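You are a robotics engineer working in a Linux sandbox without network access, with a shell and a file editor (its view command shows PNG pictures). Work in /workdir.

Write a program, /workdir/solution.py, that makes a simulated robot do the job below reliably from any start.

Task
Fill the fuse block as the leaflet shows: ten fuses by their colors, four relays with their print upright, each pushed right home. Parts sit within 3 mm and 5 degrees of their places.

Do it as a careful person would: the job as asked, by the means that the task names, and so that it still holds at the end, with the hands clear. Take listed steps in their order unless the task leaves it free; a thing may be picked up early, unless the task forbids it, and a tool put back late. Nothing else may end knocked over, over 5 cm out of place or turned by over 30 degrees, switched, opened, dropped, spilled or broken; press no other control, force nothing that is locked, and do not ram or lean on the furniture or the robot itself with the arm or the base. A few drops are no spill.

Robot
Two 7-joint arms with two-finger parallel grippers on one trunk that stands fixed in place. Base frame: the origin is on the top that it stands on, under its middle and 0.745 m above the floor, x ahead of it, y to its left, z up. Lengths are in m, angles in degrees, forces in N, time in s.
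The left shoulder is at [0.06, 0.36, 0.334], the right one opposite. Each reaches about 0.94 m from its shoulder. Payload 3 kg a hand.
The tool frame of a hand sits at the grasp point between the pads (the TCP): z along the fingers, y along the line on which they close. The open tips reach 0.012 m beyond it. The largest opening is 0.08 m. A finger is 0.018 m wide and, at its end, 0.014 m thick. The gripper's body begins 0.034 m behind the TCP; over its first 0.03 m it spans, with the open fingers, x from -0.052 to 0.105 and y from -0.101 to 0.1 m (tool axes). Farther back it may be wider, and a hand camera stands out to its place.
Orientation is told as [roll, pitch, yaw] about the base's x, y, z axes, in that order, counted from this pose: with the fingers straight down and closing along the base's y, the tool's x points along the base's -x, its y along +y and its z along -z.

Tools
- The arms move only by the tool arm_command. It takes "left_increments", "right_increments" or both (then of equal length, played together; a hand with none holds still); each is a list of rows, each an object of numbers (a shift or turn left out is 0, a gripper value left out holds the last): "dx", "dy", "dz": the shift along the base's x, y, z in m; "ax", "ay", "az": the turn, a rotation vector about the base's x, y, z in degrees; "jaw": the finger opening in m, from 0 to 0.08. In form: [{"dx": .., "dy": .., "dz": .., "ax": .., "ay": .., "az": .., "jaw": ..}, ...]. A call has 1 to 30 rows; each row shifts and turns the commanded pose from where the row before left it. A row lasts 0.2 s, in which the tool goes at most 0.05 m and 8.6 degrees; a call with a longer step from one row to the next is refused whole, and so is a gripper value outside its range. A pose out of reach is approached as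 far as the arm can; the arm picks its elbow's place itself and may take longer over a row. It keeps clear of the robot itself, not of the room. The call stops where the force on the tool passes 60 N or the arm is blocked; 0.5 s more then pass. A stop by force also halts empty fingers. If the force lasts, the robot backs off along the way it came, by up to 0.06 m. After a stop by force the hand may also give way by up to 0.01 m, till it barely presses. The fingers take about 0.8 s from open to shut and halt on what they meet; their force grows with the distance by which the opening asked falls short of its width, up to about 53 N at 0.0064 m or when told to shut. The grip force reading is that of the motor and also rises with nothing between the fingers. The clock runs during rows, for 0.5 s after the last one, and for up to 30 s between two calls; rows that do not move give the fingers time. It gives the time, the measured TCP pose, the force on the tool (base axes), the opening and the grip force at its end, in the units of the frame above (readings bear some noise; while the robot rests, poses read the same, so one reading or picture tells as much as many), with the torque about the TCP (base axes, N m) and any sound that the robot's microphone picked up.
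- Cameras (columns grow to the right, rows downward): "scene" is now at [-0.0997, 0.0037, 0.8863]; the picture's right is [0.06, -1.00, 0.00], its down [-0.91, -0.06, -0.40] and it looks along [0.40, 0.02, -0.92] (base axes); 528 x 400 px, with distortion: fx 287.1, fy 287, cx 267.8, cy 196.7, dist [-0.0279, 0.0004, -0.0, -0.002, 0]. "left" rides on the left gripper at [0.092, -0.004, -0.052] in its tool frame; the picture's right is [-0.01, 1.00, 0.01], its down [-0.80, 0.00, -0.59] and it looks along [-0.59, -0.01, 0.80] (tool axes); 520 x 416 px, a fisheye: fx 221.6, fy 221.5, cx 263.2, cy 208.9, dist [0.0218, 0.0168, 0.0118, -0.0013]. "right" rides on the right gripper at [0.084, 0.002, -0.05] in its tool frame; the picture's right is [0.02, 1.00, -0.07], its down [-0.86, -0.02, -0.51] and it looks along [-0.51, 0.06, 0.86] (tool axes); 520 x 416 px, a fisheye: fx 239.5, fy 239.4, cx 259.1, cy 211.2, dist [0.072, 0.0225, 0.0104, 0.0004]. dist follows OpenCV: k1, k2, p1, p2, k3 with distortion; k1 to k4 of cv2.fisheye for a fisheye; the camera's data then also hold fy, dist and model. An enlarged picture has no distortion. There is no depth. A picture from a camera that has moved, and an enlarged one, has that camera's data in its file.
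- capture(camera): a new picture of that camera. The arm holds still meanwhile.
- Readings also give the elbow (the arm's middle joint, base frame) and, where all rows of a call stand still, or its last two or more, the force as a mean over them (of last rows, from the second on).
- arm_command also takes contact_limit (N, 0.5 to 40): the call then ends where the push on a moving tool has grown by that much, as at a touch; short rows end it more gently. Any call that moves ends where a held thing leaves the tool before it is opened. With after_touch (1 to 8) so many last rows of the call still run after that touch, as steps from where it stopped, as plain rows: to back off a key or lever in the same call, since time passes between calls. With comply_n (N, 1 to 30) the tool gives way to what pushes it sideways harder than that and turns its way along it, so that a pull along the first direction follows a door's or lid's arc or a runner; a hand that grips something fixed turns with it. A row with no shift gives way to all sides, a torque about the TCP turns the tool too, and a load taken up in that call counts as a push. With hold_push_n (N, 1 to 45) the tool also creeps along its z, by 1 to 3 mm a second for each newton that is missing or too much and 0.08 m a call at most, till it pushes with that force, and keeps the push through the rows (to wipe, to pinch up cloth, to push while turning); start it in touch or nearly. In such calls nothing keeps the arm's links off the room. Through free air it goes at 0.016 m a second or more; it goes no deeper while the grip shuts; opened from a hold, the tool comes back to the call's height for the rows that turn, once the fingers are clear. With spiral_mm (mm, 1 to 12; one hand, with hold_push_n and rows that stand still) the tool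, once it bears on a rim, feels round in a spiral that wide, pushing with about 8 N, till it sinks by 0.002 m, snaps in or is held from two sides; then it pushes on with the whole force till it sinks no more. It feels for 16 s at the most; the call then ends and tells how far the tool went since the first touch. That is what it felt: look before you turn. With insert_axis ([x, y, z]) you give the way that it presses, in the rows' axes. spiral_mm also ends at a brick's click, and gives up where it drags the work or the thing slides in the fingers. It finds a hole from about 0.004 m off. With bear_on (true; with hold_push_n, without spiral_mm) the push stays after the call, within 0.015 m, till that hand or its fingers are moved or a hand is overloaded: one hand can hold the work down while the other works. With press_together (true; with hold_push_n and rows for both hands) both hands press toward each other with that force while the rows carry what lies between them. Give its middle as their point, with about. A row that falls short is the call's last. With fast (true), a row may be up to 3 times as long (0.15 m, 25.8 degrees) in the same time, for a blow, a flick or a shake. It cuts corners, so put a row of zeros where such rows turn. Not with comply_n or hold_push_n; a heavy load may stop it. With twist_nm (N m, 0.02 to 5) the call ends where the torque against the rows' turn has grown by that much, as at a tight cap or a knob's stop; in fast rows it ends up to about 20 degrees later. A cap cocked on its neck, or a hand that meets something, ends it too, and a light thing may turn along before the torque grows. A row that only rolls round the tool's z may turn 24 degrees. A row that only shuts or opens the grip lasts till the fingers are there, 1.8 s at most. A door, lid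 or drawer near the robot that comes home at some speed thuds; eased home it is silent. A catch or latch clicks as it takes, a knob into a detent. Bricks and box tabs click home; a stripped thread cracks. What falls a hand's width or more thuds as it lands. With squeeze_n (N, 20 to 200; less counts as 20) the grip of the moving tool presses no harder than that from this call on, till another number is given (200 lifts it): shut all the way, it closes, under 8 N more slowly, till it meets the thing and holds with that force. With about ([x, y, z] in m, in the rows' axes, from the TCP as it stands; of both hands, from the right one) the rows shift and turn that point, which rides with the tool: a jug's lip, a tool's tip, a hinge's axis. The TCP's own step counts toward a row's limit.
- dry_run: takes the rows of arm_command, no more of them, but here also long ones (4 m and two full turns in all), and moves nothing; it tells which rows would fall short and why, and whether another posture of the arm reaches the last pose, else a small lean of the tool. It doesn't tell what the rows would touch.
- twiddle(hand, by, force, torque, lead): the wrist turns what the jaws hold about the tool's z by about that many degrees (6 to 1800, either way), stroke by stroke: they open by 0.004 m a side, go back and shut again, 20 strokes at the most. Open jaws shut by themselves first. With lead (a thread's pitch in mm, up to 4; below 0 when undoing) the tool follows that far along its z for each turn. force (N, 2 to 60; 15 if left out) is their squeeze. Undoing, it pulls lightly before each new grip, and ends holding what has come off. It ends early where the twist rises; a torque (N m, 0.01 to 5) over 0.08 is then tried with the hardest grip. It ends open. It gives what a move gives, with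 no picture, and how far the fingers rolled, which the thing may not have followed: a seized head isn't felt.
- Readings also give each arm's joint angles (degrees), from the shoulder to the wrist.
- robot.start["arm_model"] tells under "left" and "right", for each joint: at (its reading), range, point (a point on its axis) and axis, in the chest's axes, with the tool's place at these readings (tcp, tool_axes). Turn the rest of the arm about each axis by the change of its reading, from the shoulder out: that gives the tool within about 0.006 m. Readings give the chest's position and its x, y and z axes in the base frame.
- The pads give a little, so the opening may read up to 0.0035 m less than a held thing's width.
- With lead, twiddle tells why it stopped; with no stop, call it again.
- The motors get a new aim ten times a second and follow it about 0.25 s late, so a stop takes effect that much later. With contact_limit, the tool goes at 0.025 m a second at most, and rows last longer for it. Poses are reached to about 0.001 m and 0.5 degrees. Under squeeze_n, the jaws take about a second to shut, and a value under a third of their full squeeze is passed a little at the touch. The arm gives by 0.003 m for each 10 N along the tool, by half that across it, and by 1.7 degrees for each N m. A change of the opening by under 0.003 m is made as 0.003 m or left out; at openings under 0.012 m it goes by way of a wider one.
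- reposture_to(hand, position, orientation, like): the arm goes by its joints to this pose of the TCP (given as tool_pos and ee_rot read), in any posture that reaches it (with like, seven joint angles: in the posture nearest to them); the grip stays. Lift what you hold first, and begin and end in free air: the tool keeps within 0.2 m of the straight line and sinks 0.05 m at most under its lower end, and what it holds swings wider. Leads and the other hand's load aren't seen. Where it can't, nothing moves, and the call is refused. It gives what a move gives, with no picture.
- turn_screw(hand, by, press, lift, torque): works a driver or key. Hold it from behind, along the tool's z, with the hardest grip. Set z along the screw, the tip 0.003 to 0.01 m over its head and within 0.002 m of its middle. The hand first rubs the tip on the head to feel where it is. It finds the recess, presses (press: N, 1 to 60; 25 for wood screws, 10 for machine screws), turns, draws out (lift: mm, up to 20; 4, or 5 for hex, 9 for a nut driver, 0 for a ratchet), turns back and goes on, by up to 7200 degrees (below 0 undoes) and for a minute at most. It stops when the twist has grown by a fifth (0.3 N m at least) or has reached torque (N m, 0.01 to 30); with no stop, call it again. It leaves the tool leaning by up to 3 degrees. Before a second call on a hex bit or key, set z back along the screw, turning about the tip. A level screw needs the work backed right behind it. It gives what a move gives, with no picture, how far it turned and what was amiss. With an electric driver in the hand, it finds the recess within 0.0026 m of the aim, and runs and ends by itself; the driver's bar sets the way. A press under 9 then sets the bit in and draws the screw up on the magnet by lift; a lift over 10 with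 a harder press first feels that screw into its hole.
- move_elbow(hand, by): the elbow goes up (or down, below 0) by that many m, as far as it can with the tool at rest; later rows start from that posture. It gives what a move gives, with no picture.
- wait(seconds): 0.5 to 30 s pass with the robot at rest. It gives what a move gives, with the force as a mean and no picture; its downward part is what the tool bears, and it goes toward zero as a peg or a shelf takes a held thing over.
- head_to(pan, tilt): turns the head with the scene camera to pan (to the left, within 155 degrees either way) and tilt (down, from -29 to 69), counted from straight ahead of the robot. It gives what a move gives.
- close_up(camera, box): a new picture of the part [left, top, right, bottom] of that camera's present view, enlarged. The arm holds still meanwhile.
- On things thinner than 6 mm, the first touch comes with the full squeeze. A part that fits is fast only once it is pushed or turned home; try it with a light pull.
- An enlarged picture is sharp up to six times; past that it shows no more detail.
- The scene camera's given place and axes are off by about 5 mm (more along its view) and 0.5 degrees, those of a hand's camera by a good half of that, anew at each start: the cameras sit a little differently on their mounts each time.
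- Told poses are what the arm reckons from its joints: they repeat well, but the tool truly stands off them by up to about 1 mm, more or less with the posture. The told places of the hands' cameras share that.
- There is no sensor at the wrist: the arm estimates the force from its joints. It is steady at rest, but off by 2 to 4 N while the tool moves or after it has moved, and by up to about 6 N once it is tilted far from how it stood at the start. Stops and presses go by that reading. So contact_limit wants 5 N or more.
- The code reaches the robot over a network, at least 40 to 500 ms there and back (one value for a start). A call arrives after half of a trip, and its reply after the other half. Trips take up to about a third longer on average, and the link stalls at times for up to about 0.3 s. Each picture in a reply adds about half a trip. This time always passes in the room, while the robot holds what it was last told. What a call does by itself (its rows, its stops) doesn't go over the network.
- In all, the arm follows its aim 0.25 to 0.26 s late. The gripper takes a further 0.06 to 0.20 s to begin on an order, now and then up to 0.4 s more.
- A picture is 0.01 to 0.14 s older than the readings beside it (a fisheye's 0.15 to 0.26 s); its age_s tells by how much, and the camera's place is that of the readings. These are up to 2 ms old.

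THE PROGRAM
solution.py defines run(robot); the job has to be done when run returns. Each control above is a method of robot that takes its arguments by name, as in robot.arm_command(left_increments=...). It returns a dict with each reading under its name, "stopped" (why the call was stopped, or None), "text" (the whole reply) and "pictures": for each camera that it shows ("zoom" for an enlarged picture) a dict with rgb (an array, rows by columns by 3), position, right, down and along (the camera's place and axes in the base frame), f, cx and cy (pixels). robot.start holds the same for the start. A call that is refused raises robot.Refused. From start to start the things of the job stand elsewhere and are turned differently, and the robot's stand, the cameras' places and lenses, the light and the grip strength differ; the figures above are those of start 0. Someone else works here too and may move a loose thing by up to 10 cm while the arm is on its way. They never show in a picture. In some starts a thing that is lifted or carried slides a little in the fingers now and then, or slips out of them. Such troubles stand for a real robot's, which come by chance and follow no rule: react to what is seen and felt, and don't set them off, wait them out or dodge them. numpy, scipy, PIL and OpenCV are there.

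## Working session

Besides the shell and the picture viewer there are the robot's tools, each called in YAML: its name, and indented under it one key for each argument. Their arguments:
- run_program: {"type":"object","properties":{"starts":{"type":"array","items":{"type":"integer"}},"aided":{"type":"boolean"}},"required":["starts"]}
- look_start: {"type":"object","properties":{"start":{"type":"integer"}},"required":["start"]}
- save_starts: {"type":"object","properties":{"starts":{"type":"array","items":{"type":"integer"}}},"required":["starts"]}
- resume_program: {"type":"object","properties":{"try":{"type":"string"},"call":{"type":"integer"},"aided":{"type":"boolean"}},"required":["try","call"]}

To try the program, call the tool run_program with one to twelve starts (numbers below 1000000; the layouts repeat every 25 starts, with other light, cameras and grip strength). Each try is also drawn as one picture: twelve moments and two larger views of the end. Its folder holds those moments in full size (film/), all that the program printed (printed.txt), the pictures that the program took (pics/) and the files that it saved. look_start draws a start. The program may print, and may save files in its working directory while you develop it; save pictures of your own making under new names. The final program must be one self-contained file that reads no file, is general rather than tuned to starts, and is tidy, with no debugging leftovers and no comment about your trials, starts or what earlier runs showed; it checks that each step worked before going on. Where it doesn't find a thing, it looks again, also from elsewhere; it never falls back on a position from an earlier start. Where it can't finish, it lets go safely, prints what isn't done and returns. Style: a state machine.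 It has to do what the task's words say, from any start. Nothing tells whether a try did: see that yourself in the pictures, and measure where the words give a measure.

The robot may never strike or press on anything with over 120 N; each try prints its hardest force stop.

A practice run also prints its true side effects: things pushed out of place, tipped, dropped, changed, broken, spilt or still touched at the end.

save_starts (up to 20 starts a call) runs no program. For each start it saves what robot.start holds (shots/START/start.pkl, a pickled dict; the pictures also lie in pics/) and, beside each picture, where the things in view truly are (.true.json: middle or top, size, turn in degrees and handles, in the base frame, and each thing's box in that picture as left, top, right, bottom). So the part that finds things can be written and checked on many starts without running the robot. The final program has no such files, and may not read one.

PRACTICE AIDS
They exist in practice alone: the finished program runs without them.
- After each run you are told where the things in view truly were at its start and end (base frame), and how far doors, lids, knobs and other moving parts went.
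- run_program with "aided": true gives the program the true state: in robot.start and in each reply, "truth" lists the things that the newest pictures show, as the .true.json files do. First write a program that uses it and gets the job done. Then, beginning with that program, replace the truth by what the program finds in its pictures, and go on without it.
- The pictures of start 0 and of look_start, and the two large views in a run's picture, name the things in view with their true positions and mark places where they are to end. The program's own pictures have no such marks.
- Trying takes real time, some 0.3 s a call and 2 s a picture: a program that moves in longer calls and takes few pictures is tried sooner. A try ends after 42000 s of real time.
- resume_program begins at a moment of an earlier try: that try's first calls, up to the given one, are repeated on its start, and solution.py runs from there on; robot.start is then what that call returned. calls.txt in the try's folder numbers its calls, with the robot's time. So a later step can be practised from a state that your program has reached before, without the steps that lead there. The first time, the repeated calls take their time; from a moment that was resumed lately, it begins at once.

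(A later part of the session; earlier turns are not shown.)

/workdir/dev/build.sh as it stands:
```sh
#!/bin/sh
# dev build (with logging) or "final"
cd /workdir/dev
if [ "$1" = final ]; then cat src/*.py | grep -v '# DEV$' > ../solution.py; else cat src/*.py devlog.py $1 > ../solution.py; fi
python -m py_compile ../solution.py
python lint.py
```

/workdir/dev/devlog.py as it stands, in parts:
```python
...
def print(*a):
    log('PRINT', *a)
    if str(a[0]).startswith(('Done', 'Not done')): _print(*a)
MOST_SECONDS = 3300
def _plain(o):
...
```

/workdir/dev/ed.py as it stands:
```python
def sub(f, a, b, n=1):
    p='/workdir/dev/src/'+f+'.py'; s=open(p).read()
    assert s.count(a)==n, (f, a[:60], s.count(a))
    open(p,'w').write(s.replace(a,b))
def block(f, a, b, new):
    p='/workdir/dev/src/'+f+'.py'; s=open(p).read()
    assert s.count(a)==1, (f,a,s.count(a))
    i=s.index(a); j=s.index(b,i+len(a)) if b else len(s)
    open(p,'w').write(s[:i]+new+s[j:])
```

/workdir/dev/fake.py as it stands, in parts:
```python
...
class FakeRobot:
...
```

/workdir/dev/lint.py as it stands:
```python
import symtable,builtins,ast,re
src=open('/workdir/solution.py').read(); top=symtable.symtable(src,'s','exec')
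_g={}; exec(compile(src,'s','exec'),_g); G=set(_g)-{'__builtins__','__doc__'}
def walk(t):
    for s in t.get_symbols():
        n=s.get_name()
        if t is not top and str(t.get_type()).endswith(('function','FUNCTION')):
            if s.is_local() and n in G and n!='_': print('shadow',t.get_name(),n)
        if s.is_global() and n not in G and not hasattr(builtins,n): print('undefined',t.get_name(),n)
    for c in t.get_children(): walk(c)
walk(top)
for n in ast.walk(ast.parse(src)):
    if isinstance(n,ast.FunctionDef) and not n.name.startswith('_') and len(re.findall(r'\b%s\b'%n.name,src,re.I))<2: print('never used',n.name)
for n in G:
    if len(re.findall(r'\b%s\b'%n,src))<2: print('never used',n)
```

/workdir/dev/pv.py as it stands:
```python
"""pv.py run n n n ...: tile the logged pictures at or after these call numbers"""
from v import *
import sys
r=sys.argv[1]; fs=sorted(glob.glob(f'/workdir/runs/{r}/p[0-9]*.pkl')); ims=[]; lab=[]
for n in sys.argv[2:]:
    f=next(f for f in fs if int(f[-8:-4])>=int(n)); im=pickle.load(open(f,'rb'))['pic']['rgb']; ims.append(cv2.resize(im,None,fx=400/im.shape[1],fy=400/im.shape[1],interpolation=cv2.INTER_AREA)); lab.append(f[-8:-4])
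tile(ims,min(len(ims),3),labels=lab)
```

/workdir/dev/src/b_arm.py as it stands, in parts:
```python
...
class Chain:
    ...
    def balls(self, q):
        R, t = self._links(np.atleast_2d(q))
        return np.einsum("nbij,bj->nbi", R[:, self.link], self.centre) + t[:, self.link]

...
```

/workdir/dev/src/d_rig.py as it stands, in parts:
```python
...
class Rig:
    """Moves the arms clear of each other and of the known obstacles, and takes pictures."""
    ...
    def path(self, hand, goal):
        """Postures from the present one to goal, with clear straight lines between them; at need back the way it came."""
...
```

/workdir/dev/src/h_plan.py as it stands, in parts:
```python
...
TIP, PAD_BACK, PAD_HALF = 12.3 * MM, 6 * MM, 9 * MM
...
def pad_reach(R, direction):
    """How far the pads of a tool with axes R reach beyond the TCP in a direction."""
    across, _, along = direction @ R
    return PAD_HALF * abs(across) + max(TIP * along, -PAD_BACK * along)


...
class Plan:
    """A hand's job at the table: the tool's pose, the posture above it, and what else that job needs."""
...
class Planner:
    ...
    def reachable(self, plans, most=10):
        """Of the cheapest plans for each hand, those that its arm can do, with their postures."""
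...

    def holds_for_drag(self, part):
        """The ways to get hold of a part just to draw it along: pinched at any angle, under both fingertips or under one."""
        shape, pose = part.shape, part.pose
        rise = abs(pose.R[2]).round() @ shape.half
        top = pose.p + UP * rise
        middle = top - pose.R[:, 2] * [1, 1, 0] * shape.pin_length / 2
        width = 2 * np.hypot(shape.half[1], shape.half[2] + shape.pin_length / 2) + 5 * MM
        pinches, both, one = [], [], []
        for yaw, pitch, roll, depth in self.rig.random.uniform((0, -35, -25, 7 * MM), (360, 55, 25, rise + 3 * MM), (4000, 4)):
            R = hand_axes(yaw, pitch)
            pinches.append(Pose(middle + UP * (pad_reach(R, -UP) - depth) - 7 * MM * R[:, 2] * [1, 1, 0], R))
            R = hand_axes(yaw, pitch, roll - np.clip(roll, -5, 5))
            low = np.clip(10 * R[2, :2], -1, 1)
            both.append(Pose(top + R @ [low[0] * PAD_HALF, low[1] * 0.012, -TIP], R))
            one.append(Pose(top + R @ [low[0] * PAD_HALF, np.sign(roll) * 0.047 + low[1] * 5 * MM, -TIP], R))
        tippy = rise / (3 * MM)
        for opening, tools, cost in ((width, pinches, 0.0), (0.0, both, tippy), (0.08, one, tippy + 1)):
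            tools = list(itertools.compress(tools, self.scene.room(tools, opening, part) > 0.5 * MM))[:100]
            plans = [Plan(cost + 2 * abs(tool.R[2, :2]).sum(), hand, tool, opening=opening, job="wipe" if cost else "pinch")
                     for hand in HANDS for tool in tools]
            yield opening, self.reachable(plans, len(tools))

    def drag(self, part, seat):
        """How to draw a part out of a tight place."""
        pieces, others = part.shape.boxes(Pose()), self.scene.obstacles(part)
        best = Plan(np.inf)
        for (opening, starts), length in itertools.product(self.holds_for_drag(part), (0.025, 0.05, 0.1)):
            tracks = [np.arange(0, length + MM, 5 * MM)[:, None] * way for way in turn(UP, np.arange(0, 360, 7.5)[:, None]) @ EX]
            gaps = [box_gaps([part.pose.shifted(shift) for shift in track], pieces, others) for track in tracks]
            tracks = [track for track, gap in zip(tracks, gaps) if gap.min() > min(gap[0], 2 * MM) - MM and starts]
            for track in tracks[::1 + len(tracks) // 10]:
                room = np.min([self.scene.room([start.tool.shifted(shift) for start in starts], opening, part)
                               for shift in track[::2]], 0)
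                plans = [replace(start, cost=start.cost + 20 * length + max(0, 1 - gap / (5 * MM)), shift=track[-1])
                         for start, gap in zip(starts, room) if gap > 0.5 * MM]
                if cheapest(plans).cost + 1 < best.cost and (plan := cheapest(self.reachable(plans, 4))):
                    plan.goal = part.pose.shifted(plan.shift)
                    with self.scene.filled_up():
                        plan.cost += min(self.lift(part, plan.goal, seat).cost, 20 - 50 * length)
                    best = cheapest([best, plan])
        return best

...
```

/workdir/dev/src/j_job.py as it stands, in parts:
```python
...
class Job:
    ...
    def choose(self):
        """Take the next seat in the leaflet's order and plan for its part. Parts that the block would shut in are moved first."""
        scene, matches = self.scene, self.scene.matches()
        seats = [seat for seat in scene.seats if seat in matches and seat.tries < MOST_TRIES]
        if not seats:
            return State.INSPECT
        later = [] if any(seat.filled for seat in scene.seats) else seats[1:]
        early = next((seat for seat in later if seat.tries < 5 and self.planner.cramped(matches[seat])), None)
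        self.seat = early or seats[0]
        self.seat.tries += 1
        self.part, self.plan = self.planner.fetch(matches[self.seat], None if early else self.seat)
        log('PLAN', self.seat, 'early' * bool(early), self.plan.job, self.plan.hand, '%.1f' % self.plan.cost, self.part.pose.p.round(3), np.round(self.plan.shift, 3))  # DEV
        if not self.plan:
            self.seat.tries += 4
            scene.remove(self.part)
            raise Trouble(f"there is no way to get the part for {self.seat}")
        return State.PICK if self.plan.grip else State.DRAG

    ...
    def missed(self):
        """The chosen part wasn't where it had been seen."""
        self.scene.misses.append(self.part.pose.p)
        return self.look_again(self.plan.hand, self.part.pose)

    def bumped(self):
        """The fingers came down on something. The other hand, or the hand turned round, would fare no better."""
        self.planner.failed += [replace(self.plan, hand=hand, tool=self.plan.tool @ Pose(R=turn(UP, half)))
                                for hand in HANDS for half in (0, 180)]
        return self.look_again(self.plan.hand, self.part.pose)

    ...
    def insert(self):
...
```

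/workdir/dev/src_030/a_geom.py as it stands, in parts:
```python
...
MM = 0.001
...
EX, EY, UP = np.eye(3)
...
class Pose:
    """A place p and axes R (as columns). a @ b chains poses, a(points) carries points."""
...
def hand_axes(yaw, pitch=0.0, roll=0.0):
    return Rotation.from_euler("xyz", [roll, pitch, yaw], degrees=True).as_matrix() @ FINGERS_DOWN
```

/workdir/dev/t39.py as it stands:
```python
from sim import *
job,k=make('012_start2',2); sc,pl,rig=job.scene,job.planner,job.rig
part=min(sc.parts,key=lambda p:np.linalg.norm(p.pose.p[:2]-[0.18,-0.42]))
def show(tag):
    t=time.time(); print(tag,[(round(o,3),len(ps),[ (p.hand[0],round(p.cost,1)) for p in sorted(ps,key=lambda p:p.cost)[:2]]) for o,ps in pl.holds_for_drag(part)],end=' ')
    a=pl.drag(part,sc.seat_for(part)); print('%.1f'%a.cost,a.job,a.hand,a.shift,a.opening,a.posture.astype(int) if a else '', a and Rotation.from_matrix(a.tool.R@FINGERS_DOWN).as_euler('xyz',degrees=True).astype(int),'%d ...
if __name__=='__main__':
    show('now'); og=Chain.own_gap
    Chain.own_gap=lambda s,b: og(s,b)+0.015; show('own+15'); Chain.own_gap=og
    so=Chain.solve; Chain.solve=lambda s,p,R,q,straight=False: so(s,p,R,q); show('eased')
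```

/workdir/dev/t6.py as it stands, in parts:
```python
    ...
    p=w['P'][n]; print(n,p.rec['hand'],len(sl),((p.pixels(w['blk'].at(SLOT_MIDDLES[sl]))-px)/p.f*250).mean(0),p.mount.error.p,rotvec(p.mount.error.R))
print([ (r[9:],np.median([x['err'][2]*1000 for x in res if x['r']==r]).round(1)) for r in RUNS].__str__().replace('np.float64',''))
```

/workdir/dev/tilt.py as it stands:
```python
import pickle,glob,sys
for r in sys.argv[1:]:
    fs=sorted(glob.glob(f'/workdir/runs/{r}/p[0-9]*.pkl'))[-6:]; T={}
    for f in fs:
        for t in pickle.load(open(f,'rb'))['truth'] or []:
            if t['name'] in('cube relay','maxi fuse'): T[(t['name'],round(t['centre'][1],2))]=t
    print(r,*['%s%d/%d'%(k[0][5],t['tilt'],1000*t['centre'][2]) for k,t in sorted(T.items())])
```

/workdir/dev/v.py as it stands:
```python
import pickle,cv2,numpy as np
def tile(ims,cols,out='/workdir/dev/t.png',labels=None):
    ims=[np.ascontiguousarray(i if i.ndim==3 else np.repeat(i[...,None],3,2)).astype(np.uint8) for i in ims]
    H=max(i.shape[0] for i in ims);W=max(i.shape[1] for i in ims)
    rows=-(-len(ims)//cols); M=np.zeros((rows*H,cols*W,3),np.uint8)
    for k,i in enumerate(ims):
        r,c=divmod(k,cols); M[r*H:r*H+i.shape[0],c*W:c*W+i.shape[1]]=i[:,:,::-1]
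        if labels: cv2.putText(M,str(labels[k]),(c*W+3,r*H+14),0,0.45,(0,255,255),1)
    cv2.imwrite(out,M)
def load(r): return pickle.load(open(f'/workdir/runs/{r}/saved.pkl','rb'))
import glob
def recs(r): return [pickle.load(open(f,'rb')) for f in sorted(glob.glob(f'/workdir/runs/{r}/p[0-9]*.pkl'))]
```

View /workdir/dev/t.png

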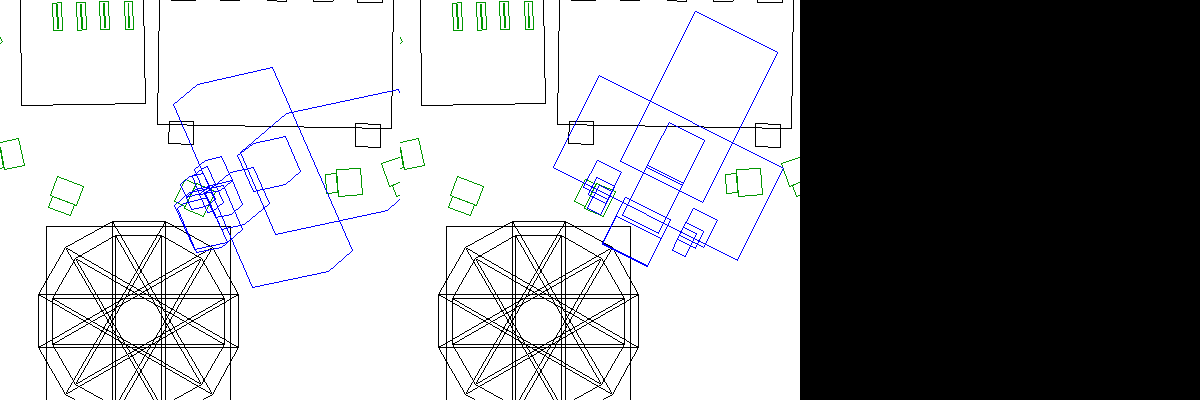

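```bash
cd /workdir/dev; cat > /tmp/e6.py <<'EOF'
import sys; sys.path.insert(0,'/workdir/dev')
from ed import *
block('h_plan','    def holds_for_drag(self, part):','    def drag(self, part, seat):','''    def fitting_tools(self, part, opening, place, low, high):
        """Tool poses place(*values) that have room, for values within bounds. In a tight place the search closes in on them."""
        random = self.rig.random
        tried = random.uniform(low, high, (2500, len(low)))
        for _ in range(5):
            tools = [place(*values) for values in tried]
            room = self.scene.room(tools, opening, part)
            if (room > 0.5 * MM).sum() >= 150:
                break
            best = tried[np.argsort(-np.minimum(room, MM))[:250]]
            tried = np.clip(random.normal(np.tile(best, (10, 1)), 3), low, high)
        return list(itertools.compress(tools, room > 0.5 * MM))[:150]

    def holds_for_drag(self, part):
        """The ways to get hold of a part just to draw it along: pinched at any angle, under both fingertips or under one."""
        shape, pose = part.shape, part.pose
        rise = abs(pose.R[2]).round() @ shape.half
        top = pose.p + UP * rise
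        middle = top - pose.R[:, 2] * [1, 1, 0] * shape.pin_length / 2
        width = 2 * np.hypot(shape.half[1], shape.half[2] + shape.pin_length / 2) + 5 * MM

        def pinched(yaw, pitch, depth):
            R = hand_axes(yaw, pitch)
            return Pose(middle + UP * (pad_reach(R, -UP) - depth * MM) - 7 * MM * R[:, 2] * [1, 1, 0], R)

        def under_tips(yaw, pitch, roll, aside=0.0, half=0.012):
            R = hand_axes(yaw, pitch, roll - np.clip(roll, -5, 5))
            low = np.clip(10 * R[2, :2], -1, 1)
            return Pose(top + R @ [low[0] * PAD_HALF, np.sign(roll) * aside + low[1] * half, -TIP], R)

        def under_one_tip(*angles):
            return under_tips(*angles, 0.047, 5 * MM)

        tippy = rise / (3 * MM)
        for opening, place, (least, most), cost in ((width, pinched, (7, rise / MM + 3), 0.0), (0.0, under_tips, (-33, 33), tippy),
                                                    (0.08, under_one_tip, (-25, 25), tippy + 1)):
            tools = self.fitting_tools(part, opening, place, (-10, -35, least), (370, 55, most))
            plans = [Plan(cost + 2 * abs(tool.R[2, :2]).sum(), hand, tool, opening=opening, job="wipe" if cost else "pinch")
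                     for hand in HANDS for tool in tools]
            yield opening, self.reachable(plans, len(tools))

''')
sub('j_job','self.seat.tries += 4','self.seat.tries += 2')
EOF
python /tmp/e6.py; cat > t41.py <<'EOF'
from t39 import *
for i in range(5): show(str(i))
EOF
python t41.py | sed 's/np.float64//g' | cut -c1-300
```

```text
0 [((0.048), 0, []), (0.0, 43, [('r', (5.0)), ('r', (5.1))]), (0.08, 0, [])] 26.9 wipe right [-0.0065 -0.0241  0.    ] 0.0 [-59   3  18 152  24  73  -4] [ 21  48 -44] 23s
1 [((0.048), 0, []), (0.0, 18, [('r', (5.1)), ('r', (5.2))]), (0.08, 0, [])] 26.8 wipe right [-0.0065 -0.0241  0.    ] 0.0 [-59   3  18 152  23  73  -4] [ 21  48 -43] 23s
2 [((0.048), 0, []), (0.0, 21, [('r', (5.1)), ('r', (5.1))]), (0.08, 0, [])] 26.8 wipe right [-0.0065 -0.0241  0.    ] 0.0 [-60   3  19 152  23  73  -4] [ 21  48 -43] 23s
3 [((0.048), 0, []), (0.0, 18, [('r', (5.2)), ('r', (6.0))]), (0.08, 2, [('r', (6.7)), ('r', (6.9))])] 26.8 wipe right [-0.0065 -0.0241  0.    ] 0.0 [-60   3  18 152  23  73  -4] [ 21  48 -44] 23s
4 [((0.048), 0, []), (0.0, 35, [('r', (5.0)), ('r', (5.2))]), (0.08, 2, [('r', (5.5)), ('r', (5.5))])] 26.7 wipe right [-0.0065 -0.0241  0.    ] 0.0 [-35   3  -5 151  24  74  -5] [ 21  48 -43] 23s
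```

```bash
cd /workdir/dev; (python sim.py 012_start2 -s 1 -v | grep -E "early|wipe|pinch|TROUBLE|/14" | cut -c1-130 > /tmp/a.txt &); python sim.py 012_start2 -s 2 -v | grep -E "early|wipe|pinch|TROUBLE|/14" | cut -c1-130; while pgrep -f "sim.py 012" >/dev/null; do sleep 3; done; cat /tmp/a.txt
```

```text
PLAN fuse 10 from the left early wipe right 26.8 [ 0.181 -0.421 -0.005] [-0.006 -0.024  0.   ]
PLAN fuse 10 from the left early wipe right 25.4 [ 0.175 -0.445 -0.005] [-0.003 -0.025  0.   ]
PLAN fuse 10 from the left early wipe right 13.4 [ 0.171 -0.47  -0.005] [-0.071 -0.071  0.   ]
PLAN fuse 6 from the left  pinch right 10.8 [ 0.19  -0.288 -0.004] [0.05  0.087 0.   ]
2 14/14 cpu144 sim1347 carry 11m x0.12..0.52 y-0.30..0.40 z0.23 WWWLh. . Lh. Lh. Lh. Lh. . . . Lh. h. PLh. . Lh. 
PLAN fuse 9 from the left early wipe right 26.8 [ 0.181 -0.421 -0.005] [-0.006 -0.024  0.   ]
PLAN fuse 9 from the left early wipe right 25.4 [ 0.175 -0.445 -0.005] [-0.003 -0.025  0.   ]
PLAN fuse 9 from the left early wipe right 13.4 [ 0.171 -0.47  -0.005] [-0.071 -0.071  0.   ]
PLAN fuse 6 from the left  pinch right 10.6 [ 0.19  -0.288 -0.004] [0.035 0.035 0.   ]
2 14/14 cpu143 sim1343 carry 11m x0.12..0.53 y-0.29..0.40 z0.23 WWWLh. Lh. . Lh. Lh. h. Lh. Lh. . . . PLh. Lh. . 
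```

```bash
cd /workdir/dev; sed -i 's/^MOST_SECONDS = 3300/MOST_SECONDS = 4200/' devlog.py; ./build.sh | grep -v "undefined top"
```

```text
(no output)
```

run_program:
  starts: [127,111,119,118,115,147]
  aided: true

```text
start 127: the program ran to its end; ended at 2589 s after 1381 calls; force stops 0; side effects: none; picture: runs/033_start127/film.png
truly, at the start (base frame, m): maxi fuse middle [0.287, -0.148, -0.004], turned 98.0 degrees; maxi fuse middle [0.116, -0.196, -0.004], turned 150.0 degrees; maxi fuse middle [0.185, -0.287, -0.004], turned 69.0 degrees; maxi fuse middle [0.226, -0.227, -0.004], turned 12.0 degrees; maxi fuse middle [0.183, -0.416, -0.004], turned -26.0 degrees; maxi fuse middle [0.343, -0.203, -0.004], turned 28.0 degrees; maxi fuse middle [0.365, -0.326, 0.013], turned -179.0 degrees; maxi fuse middle [0.364, -0.279, 0.013], turned 1.0 degrees; maxi fuse middle [0.364, -0.303, 0.013], turned 1.0 degrees; maxi fuse middle [0.365, -0.35, 0.013], turned -179.0 degrees; cube relay middle [0.204, -0.62, 0.005], turned 18.0 degrees; cube relay middle [0.125, -0.672, 0.005], turned -45.0 degrees; cube relay middle [0.198, -0.565, 0.005], turned -86.0 degrees; cube relay middle [0.366, -0.788, 0.016], turned -176.0 degrees; outlet nut middle [0.455, -0.101, -0.003], turned -43.0 degrees; leaflet middle [0.64, 0.117, 0.127], turned -91.0 degrees
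truly, at the end (base frame, m): maxi fuse middle [0.293, -0.569, 0.034], turned -1.0 degrees; maxi fuse middle [0.296, -0.423, 0.034], turned -1.0 degrees; maxi fuse middle [0.295, -0.486, 0.035], turned 179.0 degrees; maxi fuse middle [0.295, -0.465, 0.035], turned 179.0 degrees; maxi fuse middle [0.294, -0.528, 0.034], turned 179.0 degrees; maxi fuse middle [0.294, -0.549, 0.034], turned 179.0 degrees; maxi fuse middle [0.296, -0.403, 0.034], turned -1.0 degrees; maxi fuse middle [0.294, -0.507, 0.034], turned 179.0 degrees; maxi fuse middle [0.295, -0.444, 0.034], turned -1.0 degrees; maxi fuse middle [0.293, -0.59, 0.034], turned -1.0 degrees; cube relay middle [0.349, -0.524, 0.037], turned -1.0 degrees; cube relay middle [0.348, -0.577, 0.037], turned -1.0 degrees; cube relay middle [0.351, -0.418, 0.037], turned -1.0 degrees; cube relay middle [0.35, -0.471, 0.037], turned -1.0 degrees; relay holder middle [0.343, -0.757, 0.0], turned -101.0 degrees; leaflet middle [0.559, -0.463, 0.127], turned -92.0 degrees
Done: all fuses and relays are right home.

start 111: the program ran to its end; ended at 2561 s after 1620 calls; force stops 0; side effects: none; picture: runs/033_start111/film.png
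truly, at the start (base frame, m): maxi fuse middle [0.303, 0.098, 0.013], turned 167.0 degrees; maxi fuse middle [0.249, 0.14, 0.013], turned 163.0 degrees; maxi fuse middle [0.256, 0.163, 0.013], turned 163.0 degrees; maxi fuse middle [0.425, -0.12, -0.004], turned -132.0 degrees; maxi fuse middle [0.253, 0.005, -0.004], turned 45.0 degrees; maxi fuse middle [0.536, 0.023, -0.004], turned -39.0 degrees; maxi fuse middle [0.487, -0.016, -0.004], turned 111.0 degrees; maxi fuse middle [0.242, 0.116, 0.013], turned 163.0 degrees; maxi fuse middle [0.397, 0.044, -0.004], turned -172.0 degrees; maxi fuse middle [0.411, -0.042, -0.004], turned -134.0 degrees; cube relay middle [0.136, -0.203, 0.005], turned 156.0 degrees; cube relay middle [0.173, -0.303, 0.005], turned -112.0 degrees; cube relay middle [0.414, -0.362, 0.005], turned 63.0 degrees; cube relay middle [0.388, -0.44, 0.005], turned 161.0 degrees; leaflet middle [0.567, -0.283, 0.128], turned -98.0 degrees; relay holder middle [0.265, -0.368, 0.0], turned -97.0 degrees
truly, at the end (base frame, m): maxi fuse middle [0.26, -0.221, 0.035], turned -6.0 degrees; maxi fuse middle [0.275, -0.072, 0.035], turned 174.0 degrees; maxi fuse middle [0.269, -0.136, 0.035], turned -6.0 degrees; maxi fuse middle [0.271, -0.115, 0.036], turned 174.0 degrees; maxi fuse middle [0.264, -0.179, 0.036], turned 174.0 degrees; maxi fuse middle [0.278, -0.051, 0.035], turned -6.0 degrees; maxi fuse middle [0.262, -0.2, 0.036], turned 174.0 degrees; maxi fuse middle [0.267, -0.158, 0.035], turned 174.0 degrees; maxi fuse middle [0.273, -0.094, 0.036], turned 174.0 degrees; maxi fuse middle [0.257, -0.243, 0.035], turned 174.0 degrees; cube relay middle [0.321, -0.18, 0.038], turned -7.0 degrees; cube relay middle [0.315, -0.234, 0.038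], turned -6.0 degrees; cube relay middle [0.332, -0.071, 0.038], turned -6.0 degrees; cube relay middle [0.326, -0.126, 0.038], turned -6.0 degrees; scrap dish middle [0.357, 0.64, 0.006], turned -51.0 degrees; carrier gasket middle [0.51, 0.684, -0.005], turned -50.0 degrees
Done: all fuses and relays are right home.

start 119: the program ran to its end; ended at 1868 s after 1094 calls; force stops 0; side effects: none; picture: runs/033_start119/film.png
truly, at the start (base frame, m): maxi fuse middle [0.141, 0.119, -0.004], turned 44.0 degrees; maxi fuse middle [0.315, 0.131, 0.013], turned 18.0 degrees; maxi fuse middle [0.265, 0.073, 0.013], turned -168.0 degrees; maxi fuse middle [0.183, -0.049, -0.004], turned 7.0 degrees; maxi fuse middle [0.322, -0.012, -0.004], turned 118.0 degrees; maxi fuse middle [0.325, 0.086, 0.013], turned -168.0 degrees; maxi fuse middle [0.42, 0.12, -0.004], turned -70.0 degrees; maxi fuse middle [0.26, 0.096, 0.013], turned 12.0 degrees; maxi fuse middle [0.401, 0.027, -0.004], turned 170.0 degrees; maxi fuse middle [0.335, 0.041, 0.013], turned -163.0 degrees; cube relay middle [0.248, -0.229, 0.005], turned -73.0 degrees; cube relay middle [0.227, -0.442, 0.005], turned -142.0 degrees; cube relay middle [0.416, -0.294, 0.005], turned -102.0 degrees; cube relay middle [0.369, -0.472, 0.005], turned -179.0 degrees; leaflet middle [0.584, -0.142, 0.115], turned -72.0 degrees; relay holder middle [0.353, -0.37, 0.001], turned -95.0 degrees
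truly, at the end (base frame, m): maxi fuse middle [0.324, -0.221, 0.034], turned -173.0 degrees; maxi fuse middle [0.314, -0.14, 0.035], turned 7.0 degrees; maxi fuse middle [0.307, -0.079, 0.034], turned -173.0 degrees; maxi fuse middle [0.312, -0.12, 0.034], turned -173.0 degrees; maxi fuse middle [0.319, -0.181, 0.035], turned -173.0 degrees; maxi fuse middle [0.322, -0.201, 0.034], turned -173.0 degrees; maxi fuse middle [0.305, -0.058, 0.034], turned -173.0 degrees; maxi fuse middle [0.317, -0.16, 0.034], turned 7.0 degrees; maxi fuse middle [0.327, -0.242, 0.034], turned -173.0 degrees; maxi fuse middle [0.309, -0.099, 0.034], turned -173.0 degrees; cube relay middle [0.372, -0.169, 0.037], turned 7.0 degrees; cube relay middle [0.379, -0.221, 0.037], turned 7.0 degrees; cube relay middle [0.36, -0.066, 0.038], turned 7.0 degrees; cube relay middle [0.366, -0.118, 0.037], turned 7.0 degrees; scrap dish middle [0.218, 0.661, 0.007], turned -112.0 degrees; carrier gasket middle [0.394, 0.711, -0.004], turned -97.0 degrees
Done: all fuses and relays are right home.

start 118: the program ran to its end; ended at 1746 s after 1128 calls; force stops 0; side effects: none; picture: runs/033_start118/film.png
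truly, at the start (base frame, m): maxi fuse middle [0.205, 0.061, 0.018], turned 43.0 degrees; maxi fuse middle [0.237, 0.125, 0.018], turned 48.0 degrees; maxi fuse middle [0.17, 0.098, 0.018], turned 43.0 degrees; maxi fuse middle [0.153, 0.117, 0.018], turned 43.0 degrees; maxi fuse middle [0.196, -0.006, -0.001], turned 163.0 degrees; maxi fuse middle [0.365, 0.139, -0.001], turned -30.0 degrees; maxi fuse middle [0.446, -0.003, -0.001], turned -118.0 degrees; maxi fuse middle [0.254, 0.106, 0.018], turned -132.0 degrees; maxi fuse middle [0.188, 0.079, 0.018], turned -137.0 degrees; maxi fuse middle [0.398, 0.052, -0.001], turned 155.0 degrees; cube relay middle [0.234, -0.323, 0.021], turned -81.0 degrees; cube relay middle [0.191, -0.425, 0.009], turned -8.0 degrees; cube relay middle [0.497, -0.346, 0.009], turned 62.0 degrees; cube relay middle [0.392, -0.367, 0.009], turned -170.0 degrees; outlet nut middle [0.469, 0.242, 0.0], turned -105.0 degrees; rusty thermostat middle [0.387, 0.275, 0.026], turned -49.0 degrees
truly, at the end (base frame, m): maxi fuse middle [0.298, -0.125, 0.04], turned 3.0 degrees; maxi fuse middle [0.302, -0.214, 0.04], turned -177.0 degrees; maxi fuse middle [0.294, -0.058, 0.04], turned 3.0 degrees; maxi fuse middle [0.297, -0.102, 0.04], turned 3.0 degrees; maxi fuse middle [0.3, -0.17, 0.04], turned -177.0 degrees; maxi fuse middle [0.293, -0.035, 0.04], turned 3.0 degrees; maxi fuse middle [0.301, -0.192, 0.04], turned -177.0 degrees; maxi fuse middle [0.299, -0.147, 0.04], turned -177.0 degrees; maxi fuse middle [0.295, -0.08, 0.04], turned -177.0 degrees; maxi fuse middle [0.303, -0.237, 0.04], turned -177.0 degrees; cube relay middle [0.358, -0.162, 0.043], turned 3.0 degrees; cube relay middle [0.353, -0.048, 0.043], turned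 3.0 degrees; cube relay middle [0.361, -0.219, 0.043], turned 2.0 degrees; cube relay middle [0.356, -0.105, 0.043], turned 3.0 degrees; carrier gasket middle [0.42, 0.731, -0.002], turned -131.0 degrees; water outlet middle [0.432, 0.453, 0.018], turned -58.0 degrees
Done: all fuses and relays are right home.

start 115: the program ran to its end; ended at 1841 s after 1077 calls; force stops 0; side effects: none; picture: runs/033_start115/film.png
truly, at the start (base frame, m): maxi fuse middle [0.372, 0.197, -0.001], turned -82.0 degrees; maxi fuse middle [0.32, 0.144, 0.017], turned 175.0 degrees; maxi fuse middle [0.318, 0.119, 0.017], turned 175.0 degrees; maxi fuse middle [0.144, -0.068, -0.001], turned -52.0 degrees; maxi fuse middle [0.209, 0.075, -0.001], turned -76.0 degrees; maxi fuse middle [0.387, 0.163, 0.017], turned 175.0 degrees; maxi fuse middle [0.466, 0.14, -0.001], turned -159.0 degrees; maxi fuse middle [0.464, -0.037, -0.001], turned -116.0 degrees; maxi fuse middle [0.448, 0.025, -0.001], turned 68.0 degrees; maxi fuse middle [0.376, 0.034, -0.001], turned 76.0 degrees; cube relay middle [0.189, -0.201, 0.009], turned 112.0 degrees; cube relay middle [0.199, -0.385, 0.009], turned -148.0 degrees; cube relay middle [0.481, -0.321, 0.009], turned 157.0 degrees; cube relay middle [0.434, -0.381, 0.009], turned 136.0 degrees; leaflet middle [0.617, -0.036, 0.12], turned -90.0 degrees; fuse holder middle [0.35, 0.116, 0.004], turned -95.0 degrees
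truly, at the end (base frame, m): maxi fuse middle [0.315, -0.091, 0.04], turned 175.0 degrees; maxi fuse middle [0.321, -0.025, 0.039], turned 175.0 degrees; maxi fuse middle [0.307, -0.178, 0.04], turned 175.0 degrees; maxi fuse middle [0.311, -0.134, 0.039], turned 175.0 degrees; maxi fuse middle [0.316, -0.069, 0.04], turned 175.0 degrees; maxi fuse middle [0.323, -0.003, 0.04], turned 175.0 degrees; maxi fuse middle [0.309, -0.156, 0.039], turned -5.0 degrees; maxi fuse middle [0.313, -0.112, 0.04], turned 175.0 degrees; maxi fuse middle [0.305, -0.199, 0.04], turned 175.0 degrees; maxi fuse middle [0.319, -0.047, 0.04], turned 175.0 degrees; cube relay middle [0.369, -0.134, 0.042], turned -5.0 degrees; cube relay middle [0.364, -0.19, 0.042], turned -5.0 degrees; cube relay middle [0.379, -0.023, 0.042], turned -5.0 degrees; cube relay middle [0.374, -0.079, 0.042], turned -5.0 degrees; scrap dish middle [0.35, 0.729, 0.01], turned -108.0 degrees; new thermostat middle [0.302, 0.354, 0.028], turned -102.0 degrees
Done: all fuses and relays are right home.

start 147: the program ran to its end; ended at 2165 s after 1241 calls; force stops 0; side effects: none; picture: runs/033_start147/film.png
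truly, at the start (base frame, m): maxi fuse middle [0.174, -0.124, -0.003], turned -93.0 degrees; maxi fuse middle [0.152, -0.176, -0.003], turned -103.0 degrees; maxi fuse middle [0.177, -0.275, -0.003], turned 156.0 degrees; maxi fuse middle [0.274, -0.203, 0.014], turned 179.0 degrees; maxi fuse middle [0.274, -0.226, 0.014], turned 179.0 degrees; maxi fuse middle [0.277, -0.075, -0.003], turned 9.0 degrees; maxi fuse middle [0.39, -0.125, -0.003], turned 4.0 degrees; maxi fuse middle [0.388, -0.172, -0.003], turned 110.0 degrees; maxi fuse middle [0.387, -0.238, -0.003], turned 150.0 degrees; maxi fuse middle [0.331, -0.263, -0.003], turned 170.0 degrees; cube relay middle [0.178, -0.476, 0.006], turned -131.0 degrees; cube relay middle [0.134, -0.584, 0.006], turned -142.0 degrees; cube relay middle [0.369, -0.536, 0.006], turned 148.0 degrees; cube relay middle [0.473, -0.651, 0.006], turned 43.0 degrees; leaflet middle [0.559, -0.362, 0.122], turned -79.0 degrees; relay holder middle [0.308, -0.621, 0.001], turned -108.0 degrees
truly, at the end (base frame, m): maxi fuse middle [0.287, -0.328, 0.034], turned 179.0 degrees; maxi fuse middle [0.286, -0.389, 0.035], turned 179.0 degrees; maxi fuse middle [0.284, -0.471, 0.035], turned 179.0 degrees; maxi fuse middle [0.285, -0.43, 0.035], turned -1.0 degrees; maxi fuse middle [0.287, -0.369, 0.035], turned 179.0 degrees; maxi fuse middle [0.288, -0.307, 0.035], turned 179.0 degrees; maxi fuse middle [0.285, -0.451, 0.035], turned 179.0 degrees; maxi fuse middle [0.286, -0.41, 0.035], turned 179.0 degrees; maxi fuse middle [0.284, -0.492, 0.035], turned 179.0 degrees; maxi fuse middle [0.287, -0.348, 0.035], turned 179.0 degrees; cube relay middle [0.339, -0.427, 0.037], turned -1.0 degrees; cube relay middle [0.338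, -0.479, 0.037], turned -1.0 degrees; cube relay middle [0.342, -0.322, 0.037], turned -2.0 degrees; cube relay middle [0.341, -0.375, 0.037], turned -2.0 degrees; relay holder middle [0.308, -0.621, 0.001], turned -108.0 degrees; carrier gasket middle [0.44, 0.463, -0.003], turned -93.0 degrees
Done: all fuses and relays are right home.
```

```bash
cd /workdir/dev; python chk.py 033 | sed -E 's/entered.*\| //' | cut -c1-170; grep -c leant ../runs/033*/log.txt | grep -v ":0"; python tilt.py $(cd ../runs; ls -d 033*) | grep -oE "[rf][2-9]/" | sort | uniq -c
```

```text
033_start111 FBrSSRSRS D pL DSSSS D DS pL phI! phI! phI! D pL pS phI! pI pI pI phI phI phI pL phI pI phI pL phI ?
  seat min score 0.56 heights -1.2..0.6 refused 2
    #259 SURVEY dq 4 the right wrist leant on something, up to 35 N | hardest press of base, trunk or arm so far: 35 N | stopped (right hand): the
    #259 SURVEY the right arm stopped on its way: stopped (right hand): the arm was blocked (hand on something 
    #260 RECOVER hardest press of base, trunk or arm so far: 35 N
    #261 SURVEY dq 5 hardest press of base, trunk or arm so far: 35 N
    #262 SURVEY dq 0 hardest press of base, trunk or arm so far: 35 N
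    #265 SURVEY dq 1 hardest press of base, trunk or arm so far: 35 N
    #268 SURVEY dq 1 hardest press of base, trunk or arm so far: 35 N
    #271 SURVEY dq 4 hardest press of base, trunk or arm so far: 35 N
    #274 SURVEY dq 1 hardest press of base, trunk or arm so far: 35 N
    #275 SURVEY dq 0 hardest press of base, trunk or arm so far: 35 N
    #276 SURVEY dq 1 hardest press of base, trunk or arm so far: 35 N
    #279 SURVEY dq 10 hardest press of base, trunk or arm so far: 35 N
033_start115 FBrS D pS pL phI! phI! phI! D phI! pL pI phI pI phI pL phI pI pLRS phI pL phI phI phI ?
  seat min score 0.58 heights -1.2..0.2 refused 0
    #825 LAY dq 15 heard: thud | stopped (right hand): the held thing left the tool
    #825 LAY the right arm stopped on its way: stopped (right hand): the held thing left the tool; the commande
033_start118 FBrSS pL DS pS phI! phI! pIL pI! pL phI! pI pI pI pI phI pL phI pL phI pI pI phRS phI ?
  seat min score 0.57 heights -0.7..0.1 refused 0
    #1024 HAND_OVER dq 71 heard: thud | stopped (right hand): the held thing left the tool
    #1024 HAND_OVER the left arm stopped on its way: stopped (right hand): the held thing left the tool; the com
033_start119 FBrS pL D pL pS phI! phI! phI! D phI!R pI pL pI pL phI pL phI phI pL phI pI pI pI phI ?! ?
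  seat min score 0.57 heights -0.9..3.1 refused 2
    #338 INSERTED False [ 1.3  1.8 -1.7]
    #555 INSERTED False [ 1.6  0.7 -3.3]
    #562 PRESS the left hand can't get down there
033_start127 FBrS D D pL DSSSS pL phIL pI! pI! phI! phI! pL pS pL phI D pL pL phI phI pL phI pL phI pI phI pI pI pI ?
  seat min score 0.59 heights -0.5..0.7 refused 11
033_start147 FBrS DS D pL D pL pL phI! pL phI! phI! pL phI! pL phI pRSS phI pL phI pI pI pL phI D phI phI pL phI phI ?
  seat min score 0.53 heights 0.2..1.9 refused 9
    #166 DRAG stopped in row 4 (right hand): the held thing left the tool
    #711 PICK heard: thud | stopped in row 2 (left hand): the held thing left the tool
    #711 PICK the fuse has left the fingers
../runs/033_start111/log.txt:2
      7 f2/
```

```bash
cd /workdir/runs/033_start111; sed -i 's/hardest press of base, trunk or arm so far: 35 N//' log.txt; grep -B12 -A2 leant log.txt | sed -E 's/reposture_to reposture_to was refused: it found no way there; nothing moved//; s/wall.*//' | cut -c1-260 | grep -v "^PRINT"; python - <<'EOF'
import pickle,glob
s=pickle.load(open(sorted(glob.glob('s0*.pkl'))[0],'rb'))
for o in s['obstacles']:
    d=o[1]; p=d['pose'][1]['p']
    if p[0]>0.2: print(p.round(3),d['half'].round(3),d['pose'][1]['R'][:,2].round(2))
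EOF
```

```text
   #248 349.3 repos r [0.2945, -0.3079, 0.1999] [0.6, 29.4, 14.4] 0.08 [-0.5, -1.6, 1.3] [4, -23, 9, 162, 3, 71, -4] dq 0 
   #249 close_up right [187, 122, 348, 283] 
   #250 351.3 repos r [0.3437, -0.2632, 0.1511] [-22.5, 58.6, 1.5] 0.08 [-1.6, -0.7, 0.7] [19, 16, 2, 132, -5, 92, 10] dq 1 
   #251 close_up right [188, 122, 349, 283] 
   #252 353.1 repos r [0.2649, -0.2415, 0.1873] [-33.6, 18.8, -1.5] 0.08 [1.0, 0.6, -1.6] [33, -17, 7, 160, -12, 72, 42] dq 2 
   #253 close_up right [187, 122, 348, 283] 
STUDY relay [ 0.2362 -0.3122  0.0659] [ 0.07 -0.09  0.99] score 0.18 hue 28 sat 0.13 False 3
   #254 356.5 repos r [0.4672, -0.4921, 0.209] [0.1, -9.8, -16.3] 0.08 [-0.4, -3.1, -0.6] [-14, -12, -4, 156, -1, 26, -1] dq 1 
   #255 close_up right [204, 141, 330, 267] 
   #256 358.5 repos r [0.4814, -0.5416, 0.1754] [11.9, -10.8, -8.7] 0.08 [-1.4, -1.6, 0.9] [-20, -1, -4, 148, 30, 29, -43] dq 4 
   #257 close_up right [196, 131, 340, 275] 
   #258 360.5 repos r [0.542, -0.6461, 0.2065] [31.6, 8.1, -30.2] 0.08 [-4.1, -2.8, -1.5] [-35, 18, -4, 114, 34, 65, -26] dq 2 
   #259 363.0 repos r [0.5553, -0.6051, 0.1183] [31.2, 37.0, -26.8] 0.08 [-2.3, -2.0, 2.5] [-36, 40, 1, 93, 24, 87, -8] dq 4 the right wrist leant on something, up to 35 N |  | stopped (right hand): the arm was blocked (hand on something outside)
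TROUBLE SURVEY the right arm stopped on its way: stopped (right hand): the arm was blocked (hand on something outside); the commanded pose is now the measured one
--
   #339 482.0 repos r [0.4479, -0.4562, 0.1592] [0.9, 29.4, -11.9] 0.08 [-1.0, -0.3, 1.1] [-12, 7, -1, 134, 0, 67, -1] dq 1 
   #340 close_up right [187, 123, 348, 284] 
   #341 484.0 repos r [0.4146, -0.4007, 0.1571] [-20.2, 7.0, -23.0] 0.08 [-0.7, 0.8, 2.2] [-5, -6, 4, 153, -21, 48, 37] dq 1 
   #342 close_up right [185, 120, 351, 286] 
   #343 486.8 repos r [0.3787, -0.4872, 0.1612] [18.4, 1.0, -2.3] 0.08 [-1.2, -2.7, 0.8] [-26, -11, -1, 159, 23, 43, -43] dq 1 
   #344 close_up right [187, 123, 348, 284] 
STUDY relay [ 0.3935 -0.4427  0.0282] [ 0.94 -0.33 -0.12] score 0.28 hue -99 sat 0.09 False 3
   #345 489.7 repos r [0.4662, -0.4908, 0.2162] [-0.2, -9.6, -16.2] 0.08 [0.1, -3.4, -3.9] [-19, -13, 2, 156, 1, 27, -2] dq 0 
   #346 close_up right [205, 141, 331, 267] 
   #347 491.6 repos r [0.4794, -0.54, 0.1815] [11.9, -10.7, -8.7] 0.08 [-3.7, -2.5, -0.4] [-21, -2, -3, 148, 29, 30, -42] dq 2 
   #348 close_up right [196, 132, 341, 276] 
   #349 493.6 repos r [0.5071, -0.6345, 0.2001] [13.5, 13.6, -27.7] 0.08 [-0.6, -2.9, 1.2] [-25, 14, -10, 119, 15, 63, -15] dq 1 
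   #350 496.1 repos r [0.5533, -0.602, 0.1254] [29.7, 37.0, -27.2] 0.08 [-4.0, -1.4, 1.1] [-36, 38, 1, 94, 24, 86, -7] dq 4 the right wrist leant on something, up to 90 N |  | stopped (right hand): the arm was blocked (hand on something outside)
TROUBLE SURVEY the right arm stopped on its way: stopped (right hand): the arm was blocked (hand on something outside); the commanded pose is now the measured one
[ 0.587 -0.283  0.101] [0.22  0.162 0.06 ] [-0.86  0.12  0.5 ]
[0.692 0.436 0.103] [0.224 0.165 0.06 ] [-0.86  0.09  0.5 ]
[1.215 0.    0.5  ] [0.5 2.  1. ] [0. 0. 1.]
[ 0.356  0.468 -0.009] [0.064 0.085 0.15 ] [0. 0. 1.]
```

```bash
cd /workdir/dev; cat > t42.py <<'EOF'
from fake import *
rig=Rig(FakeRobot('033_start111')); c=rig.chain['right']
for q in ([-36,40,1,93,24,87,-8],[-35,18,-4,114,34,65,-26]):
    b=c.balls(np.array(q,float))[0]; k=(c.link>=6)&(c.radius>0.04); print(b[k].round(3))
EOF
python t42.py; grep -m3 capture ../runs/033_start111/log.txt; python - <<'EOF'
from v import *
R=[pickle.load(open(f,'rb')) for f in sorted(glob.glob('/workdir/runs/033_start111/p00*.pkl'))[:3]]
s=pickle.load(open('/workdir/runs/033_start111/start.pkl','rb'))
tile([R[1]['pic']['rgb'],s['pictures']['scene']['rgb']],2)
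EOF
```

```text
[[ 0.553 -0.708  0.321]
 [ 0.615 -0.77   0.288]
 [ 0.606 -0.743  0.26 ]
 [ 0.596 -0.716  0.232]
 [ 0.588 -0.692  0.207]]
[[ 0.464 -0.682  0.414]
 [ 0.507 -0.765  0.412]
 [ 0.514 -0.746  0.378]
 [ 0.52  -0.726  0.344]
 [ 0.526 -0.708  0.314]]
   #7 capture left  wall 7 cpu 0
   #10 capture right  wall 13 cpu 0
   #12 capture right  wall 26 cpu 5
```

View /workdir/dev/t.png

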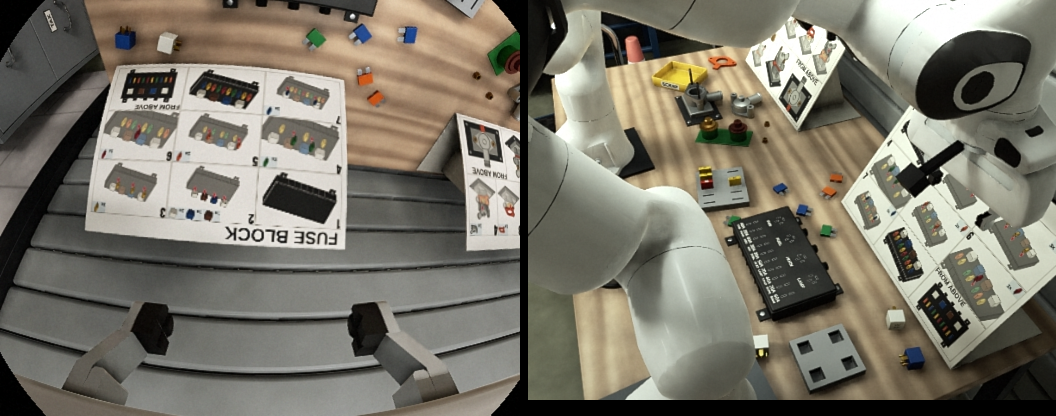

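```bash
cd /workdir/runs; for r in 033_start111 033_start127; do awk '/^== DRAG/{d=1;print p} /^PLAN/{p=$0} d&&/^STUDY/{print; d=0}' $r/log.txt | sed 's/from the left//' | cut -c1-110; done; grep -B22 -A1 "INSERTED False" 033_start119/log.txt | grep -E "arm_c|ENTERED|INSERTED" | sed -E 's/\[[-0-9, ]+\] +//; s/stopped in row//' | cut -c4-130 | tail -18; grep -B3 "can't get down" 033_start119/log.txt | head -3 | cut -c1-200
```

```text
PLAN relay 3  early pinch left 6.8 [ 0.14  -0.205  0.005] [0.026 0.097 0.   ]
STUDY relay [ 0.1661 -0.1091  0.0039] [ 0.92 -0.4   0.  ] score 0.56 hue 27 sat 0.40 True 3
PLAN relay 1   wipe right 27.1 [ 0.175 -0.298  0.004] [ 0.019 -0.046  0.   ]
STUDY relay [ 0.1741 -0.2983  0.0042] [0.37 0.93 0.  ] score 0.47 hue -179 sat 0.01 False 3
PLAN relay 1   wipe right 27.2 [ 0.174 -0.298  0.004] [ 0.025 -0.043  0.   ]
STUDY relay [ 0.1939 -0.3281  0.0043] [0.37 0.93 0.  ] score 0.55 hue -170 sat 0.01 True 3
PLAN relay 1   pinch left 22.0 [ 0.194 -0.328  0.004] [-0.   -0.05  0.  ]
STUDY relay [ 0.1892 -0.3822  0.0022] [0. 0. 1.] score 0.21 hue 94 sat 0.01 False 3
PLAN relay 4   pinch right 11.2 [ 0.188 -0.382  0.005] [-0.  -0.1  0. ]
STUDY relay [ 0.187  -0.4831  0.0045] [0.05 1.   0.  ] score 0.50 hue 95 sat 0.01 True 3
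PLAN fuse 7  early wipe right 25.8 [ 0.181 -0.421 -0.004] [-0.007 -0.05   0.   ]
STUDY fuse [ 0.1745 -0.4709 -0.0046] [-0.43 -0.9   0.  ] score 0.59 hue 129 sat 0.42 False 3
PLAN fuse 7  early wipe right 13.5 [ 0.175 -0.471 -0.005] [-0.079 -0.061  0.   ]
STUDY fuse [ 0.1022 -0.5252 -0.0043] [-0.43 -0.9   0.  ] score 0.63 hue 129 sat 0.39 False 3
PLAN relay 1   pinch right 7.3 [ 0.198 -0.57   0.004] [-0.006 -0.024  0.   ]
STUDY relay [ 0.1943 -0.5907  0.0042] [ 0.07 -1.   -0.  ] score 0.46 hue -149 sat 0.02 False 3
PLAN fuse 5   pinch right 11.7 [ 0.19  -0.289 -0.004] [0.  0.1 0. ]
STUDY fuse [ 0.1828 -0.1866 -0.0041] [ 0.97 -0.23  0.  ] score 0.66 hue 51 sat 0.57 False 3
#540 949.8 arm_c l [0.3776, -0.2205, 0.0623] [-1.0, -6.8, 7.0] 0.0251 [-2.0, 4.5, 11.0] 
#541 951.1 arm_c l [0.3776, -0.2204, 0.0623] [-1.3, -6.8, 7.0] 0.0251 [-1.4, 2.4, 13.8] 
#542 952.4 arm_c l [0.3776, -0.2204, 0.0623] [-1.3, -6.9, 7.0] 0.0251 [-2.2, 4.2, 17.9] 
#543 953.8 arm_c l [0.3775, -0.2202, 0.0623] [-1.6, -6.9, 7.0] 0.0251 [-1.6, 2.4, 20.6] 
#544 955.1 arm_c l [0.3776, -0.2202, 0.0622] [-1.6, -6.9, 7.0] 0.0251 [-2.5, 4.0, 24.8] 
#545 956.4 arm_c l [0.3775, -0.2201, 0.062] [-1.7, -7.0, 7.0] 0.0251 [-1.2, 4.3, 27.5] 
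#546 957.8 arm_c l [0.3776, -0.2199, 0.0613] [-2.0, -7.1, 7.1] 0.0251 [-0.1, 0.7, 28.7] 
#547 959.1 arm_c l [0.3776, -0.2199, 0.0613] [-2.0, -7.1, 7.1] 0.0251 [-1.0, 2.3, 32.8] 
#548 960.4 arm_c l [0.3775, -0.22, 0.0595] [-2.0, -7.0, 7.1] 0.0251 [-0.9, 2.4, 32.7] 
#549 961.8 arm_c l [0.3775, -0.22, 0.0594] [-2.0, -7.0, 7.1] 0.0251 [-2.1, 4.2, 36.7] 
#550 963.1 arm_c l [0.3775, -0.2199, 0.0594] [-2.2, -7.0, 7.1] 0.0251 [-1.2, 2.4, 39.1] 
#551 964.4 arm_c l [0.3775, -0.2199, 0.0593] [-2.2, -7.0, 7.1] 0.0251 [-2.1, 4.3, 43.4] 
#552 965.7 arm_c l [0.3775, -0.2199, 0.0593] [-2.3, -7.0, 7.1] 0.0251 [-1.0, 4.5, 46.5] 
#553 967.0 arm_c l [0.3775, -0.2198, 0.0592] [-2.4, -7.0, 7.2] 0.0251 [-2.5, 4.7, 50.0] 
#554 968.3 arm_c l [0.3775, -0.2196, 0.0591] [-2.7, -6.9, 7.2] 0.0251 [-1.6, 3.1, 52.5] 
#555 970.4 arm_c l [0.3776, -0.2196, 0.0591] [-2.7, -6.9, 7.2] 0.0251 [-0.7, 0.4, 2.7] 
ERTED False [ 1.6  0.7 -3.3]
#556 971.7 arm_c l [0.3776, -0.2196, 0.059] [-2.7, -6.9, 7.2] 0.0321 [-0.6, 0.6, 2.8] 
   #560 976.2 arm_c l [0.3786, -0.2212, 0.1238] [0.0, 0.0, 6.9] 0.0 [0.0, -1.3, 1.0] [61, 34, 0, 101, 0, 44, 67]  
   #561 977.2 arm_c l [0.3788, -0.2212, 0.1104] [0.0, 0.0, 6.9] 0.0 [-0.4, 1.1, 0.8] [61, 35, 0, 100, 0, 43, 67]  
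   #562 980.3 arm_c l [0.3794, -0.2222, 0.0697] [-0.3, -0.1, 6.9] 0.0 [-0.9, 1.5, 9.4] [61, 40, 0, 100, 0, 38, 68]  
```

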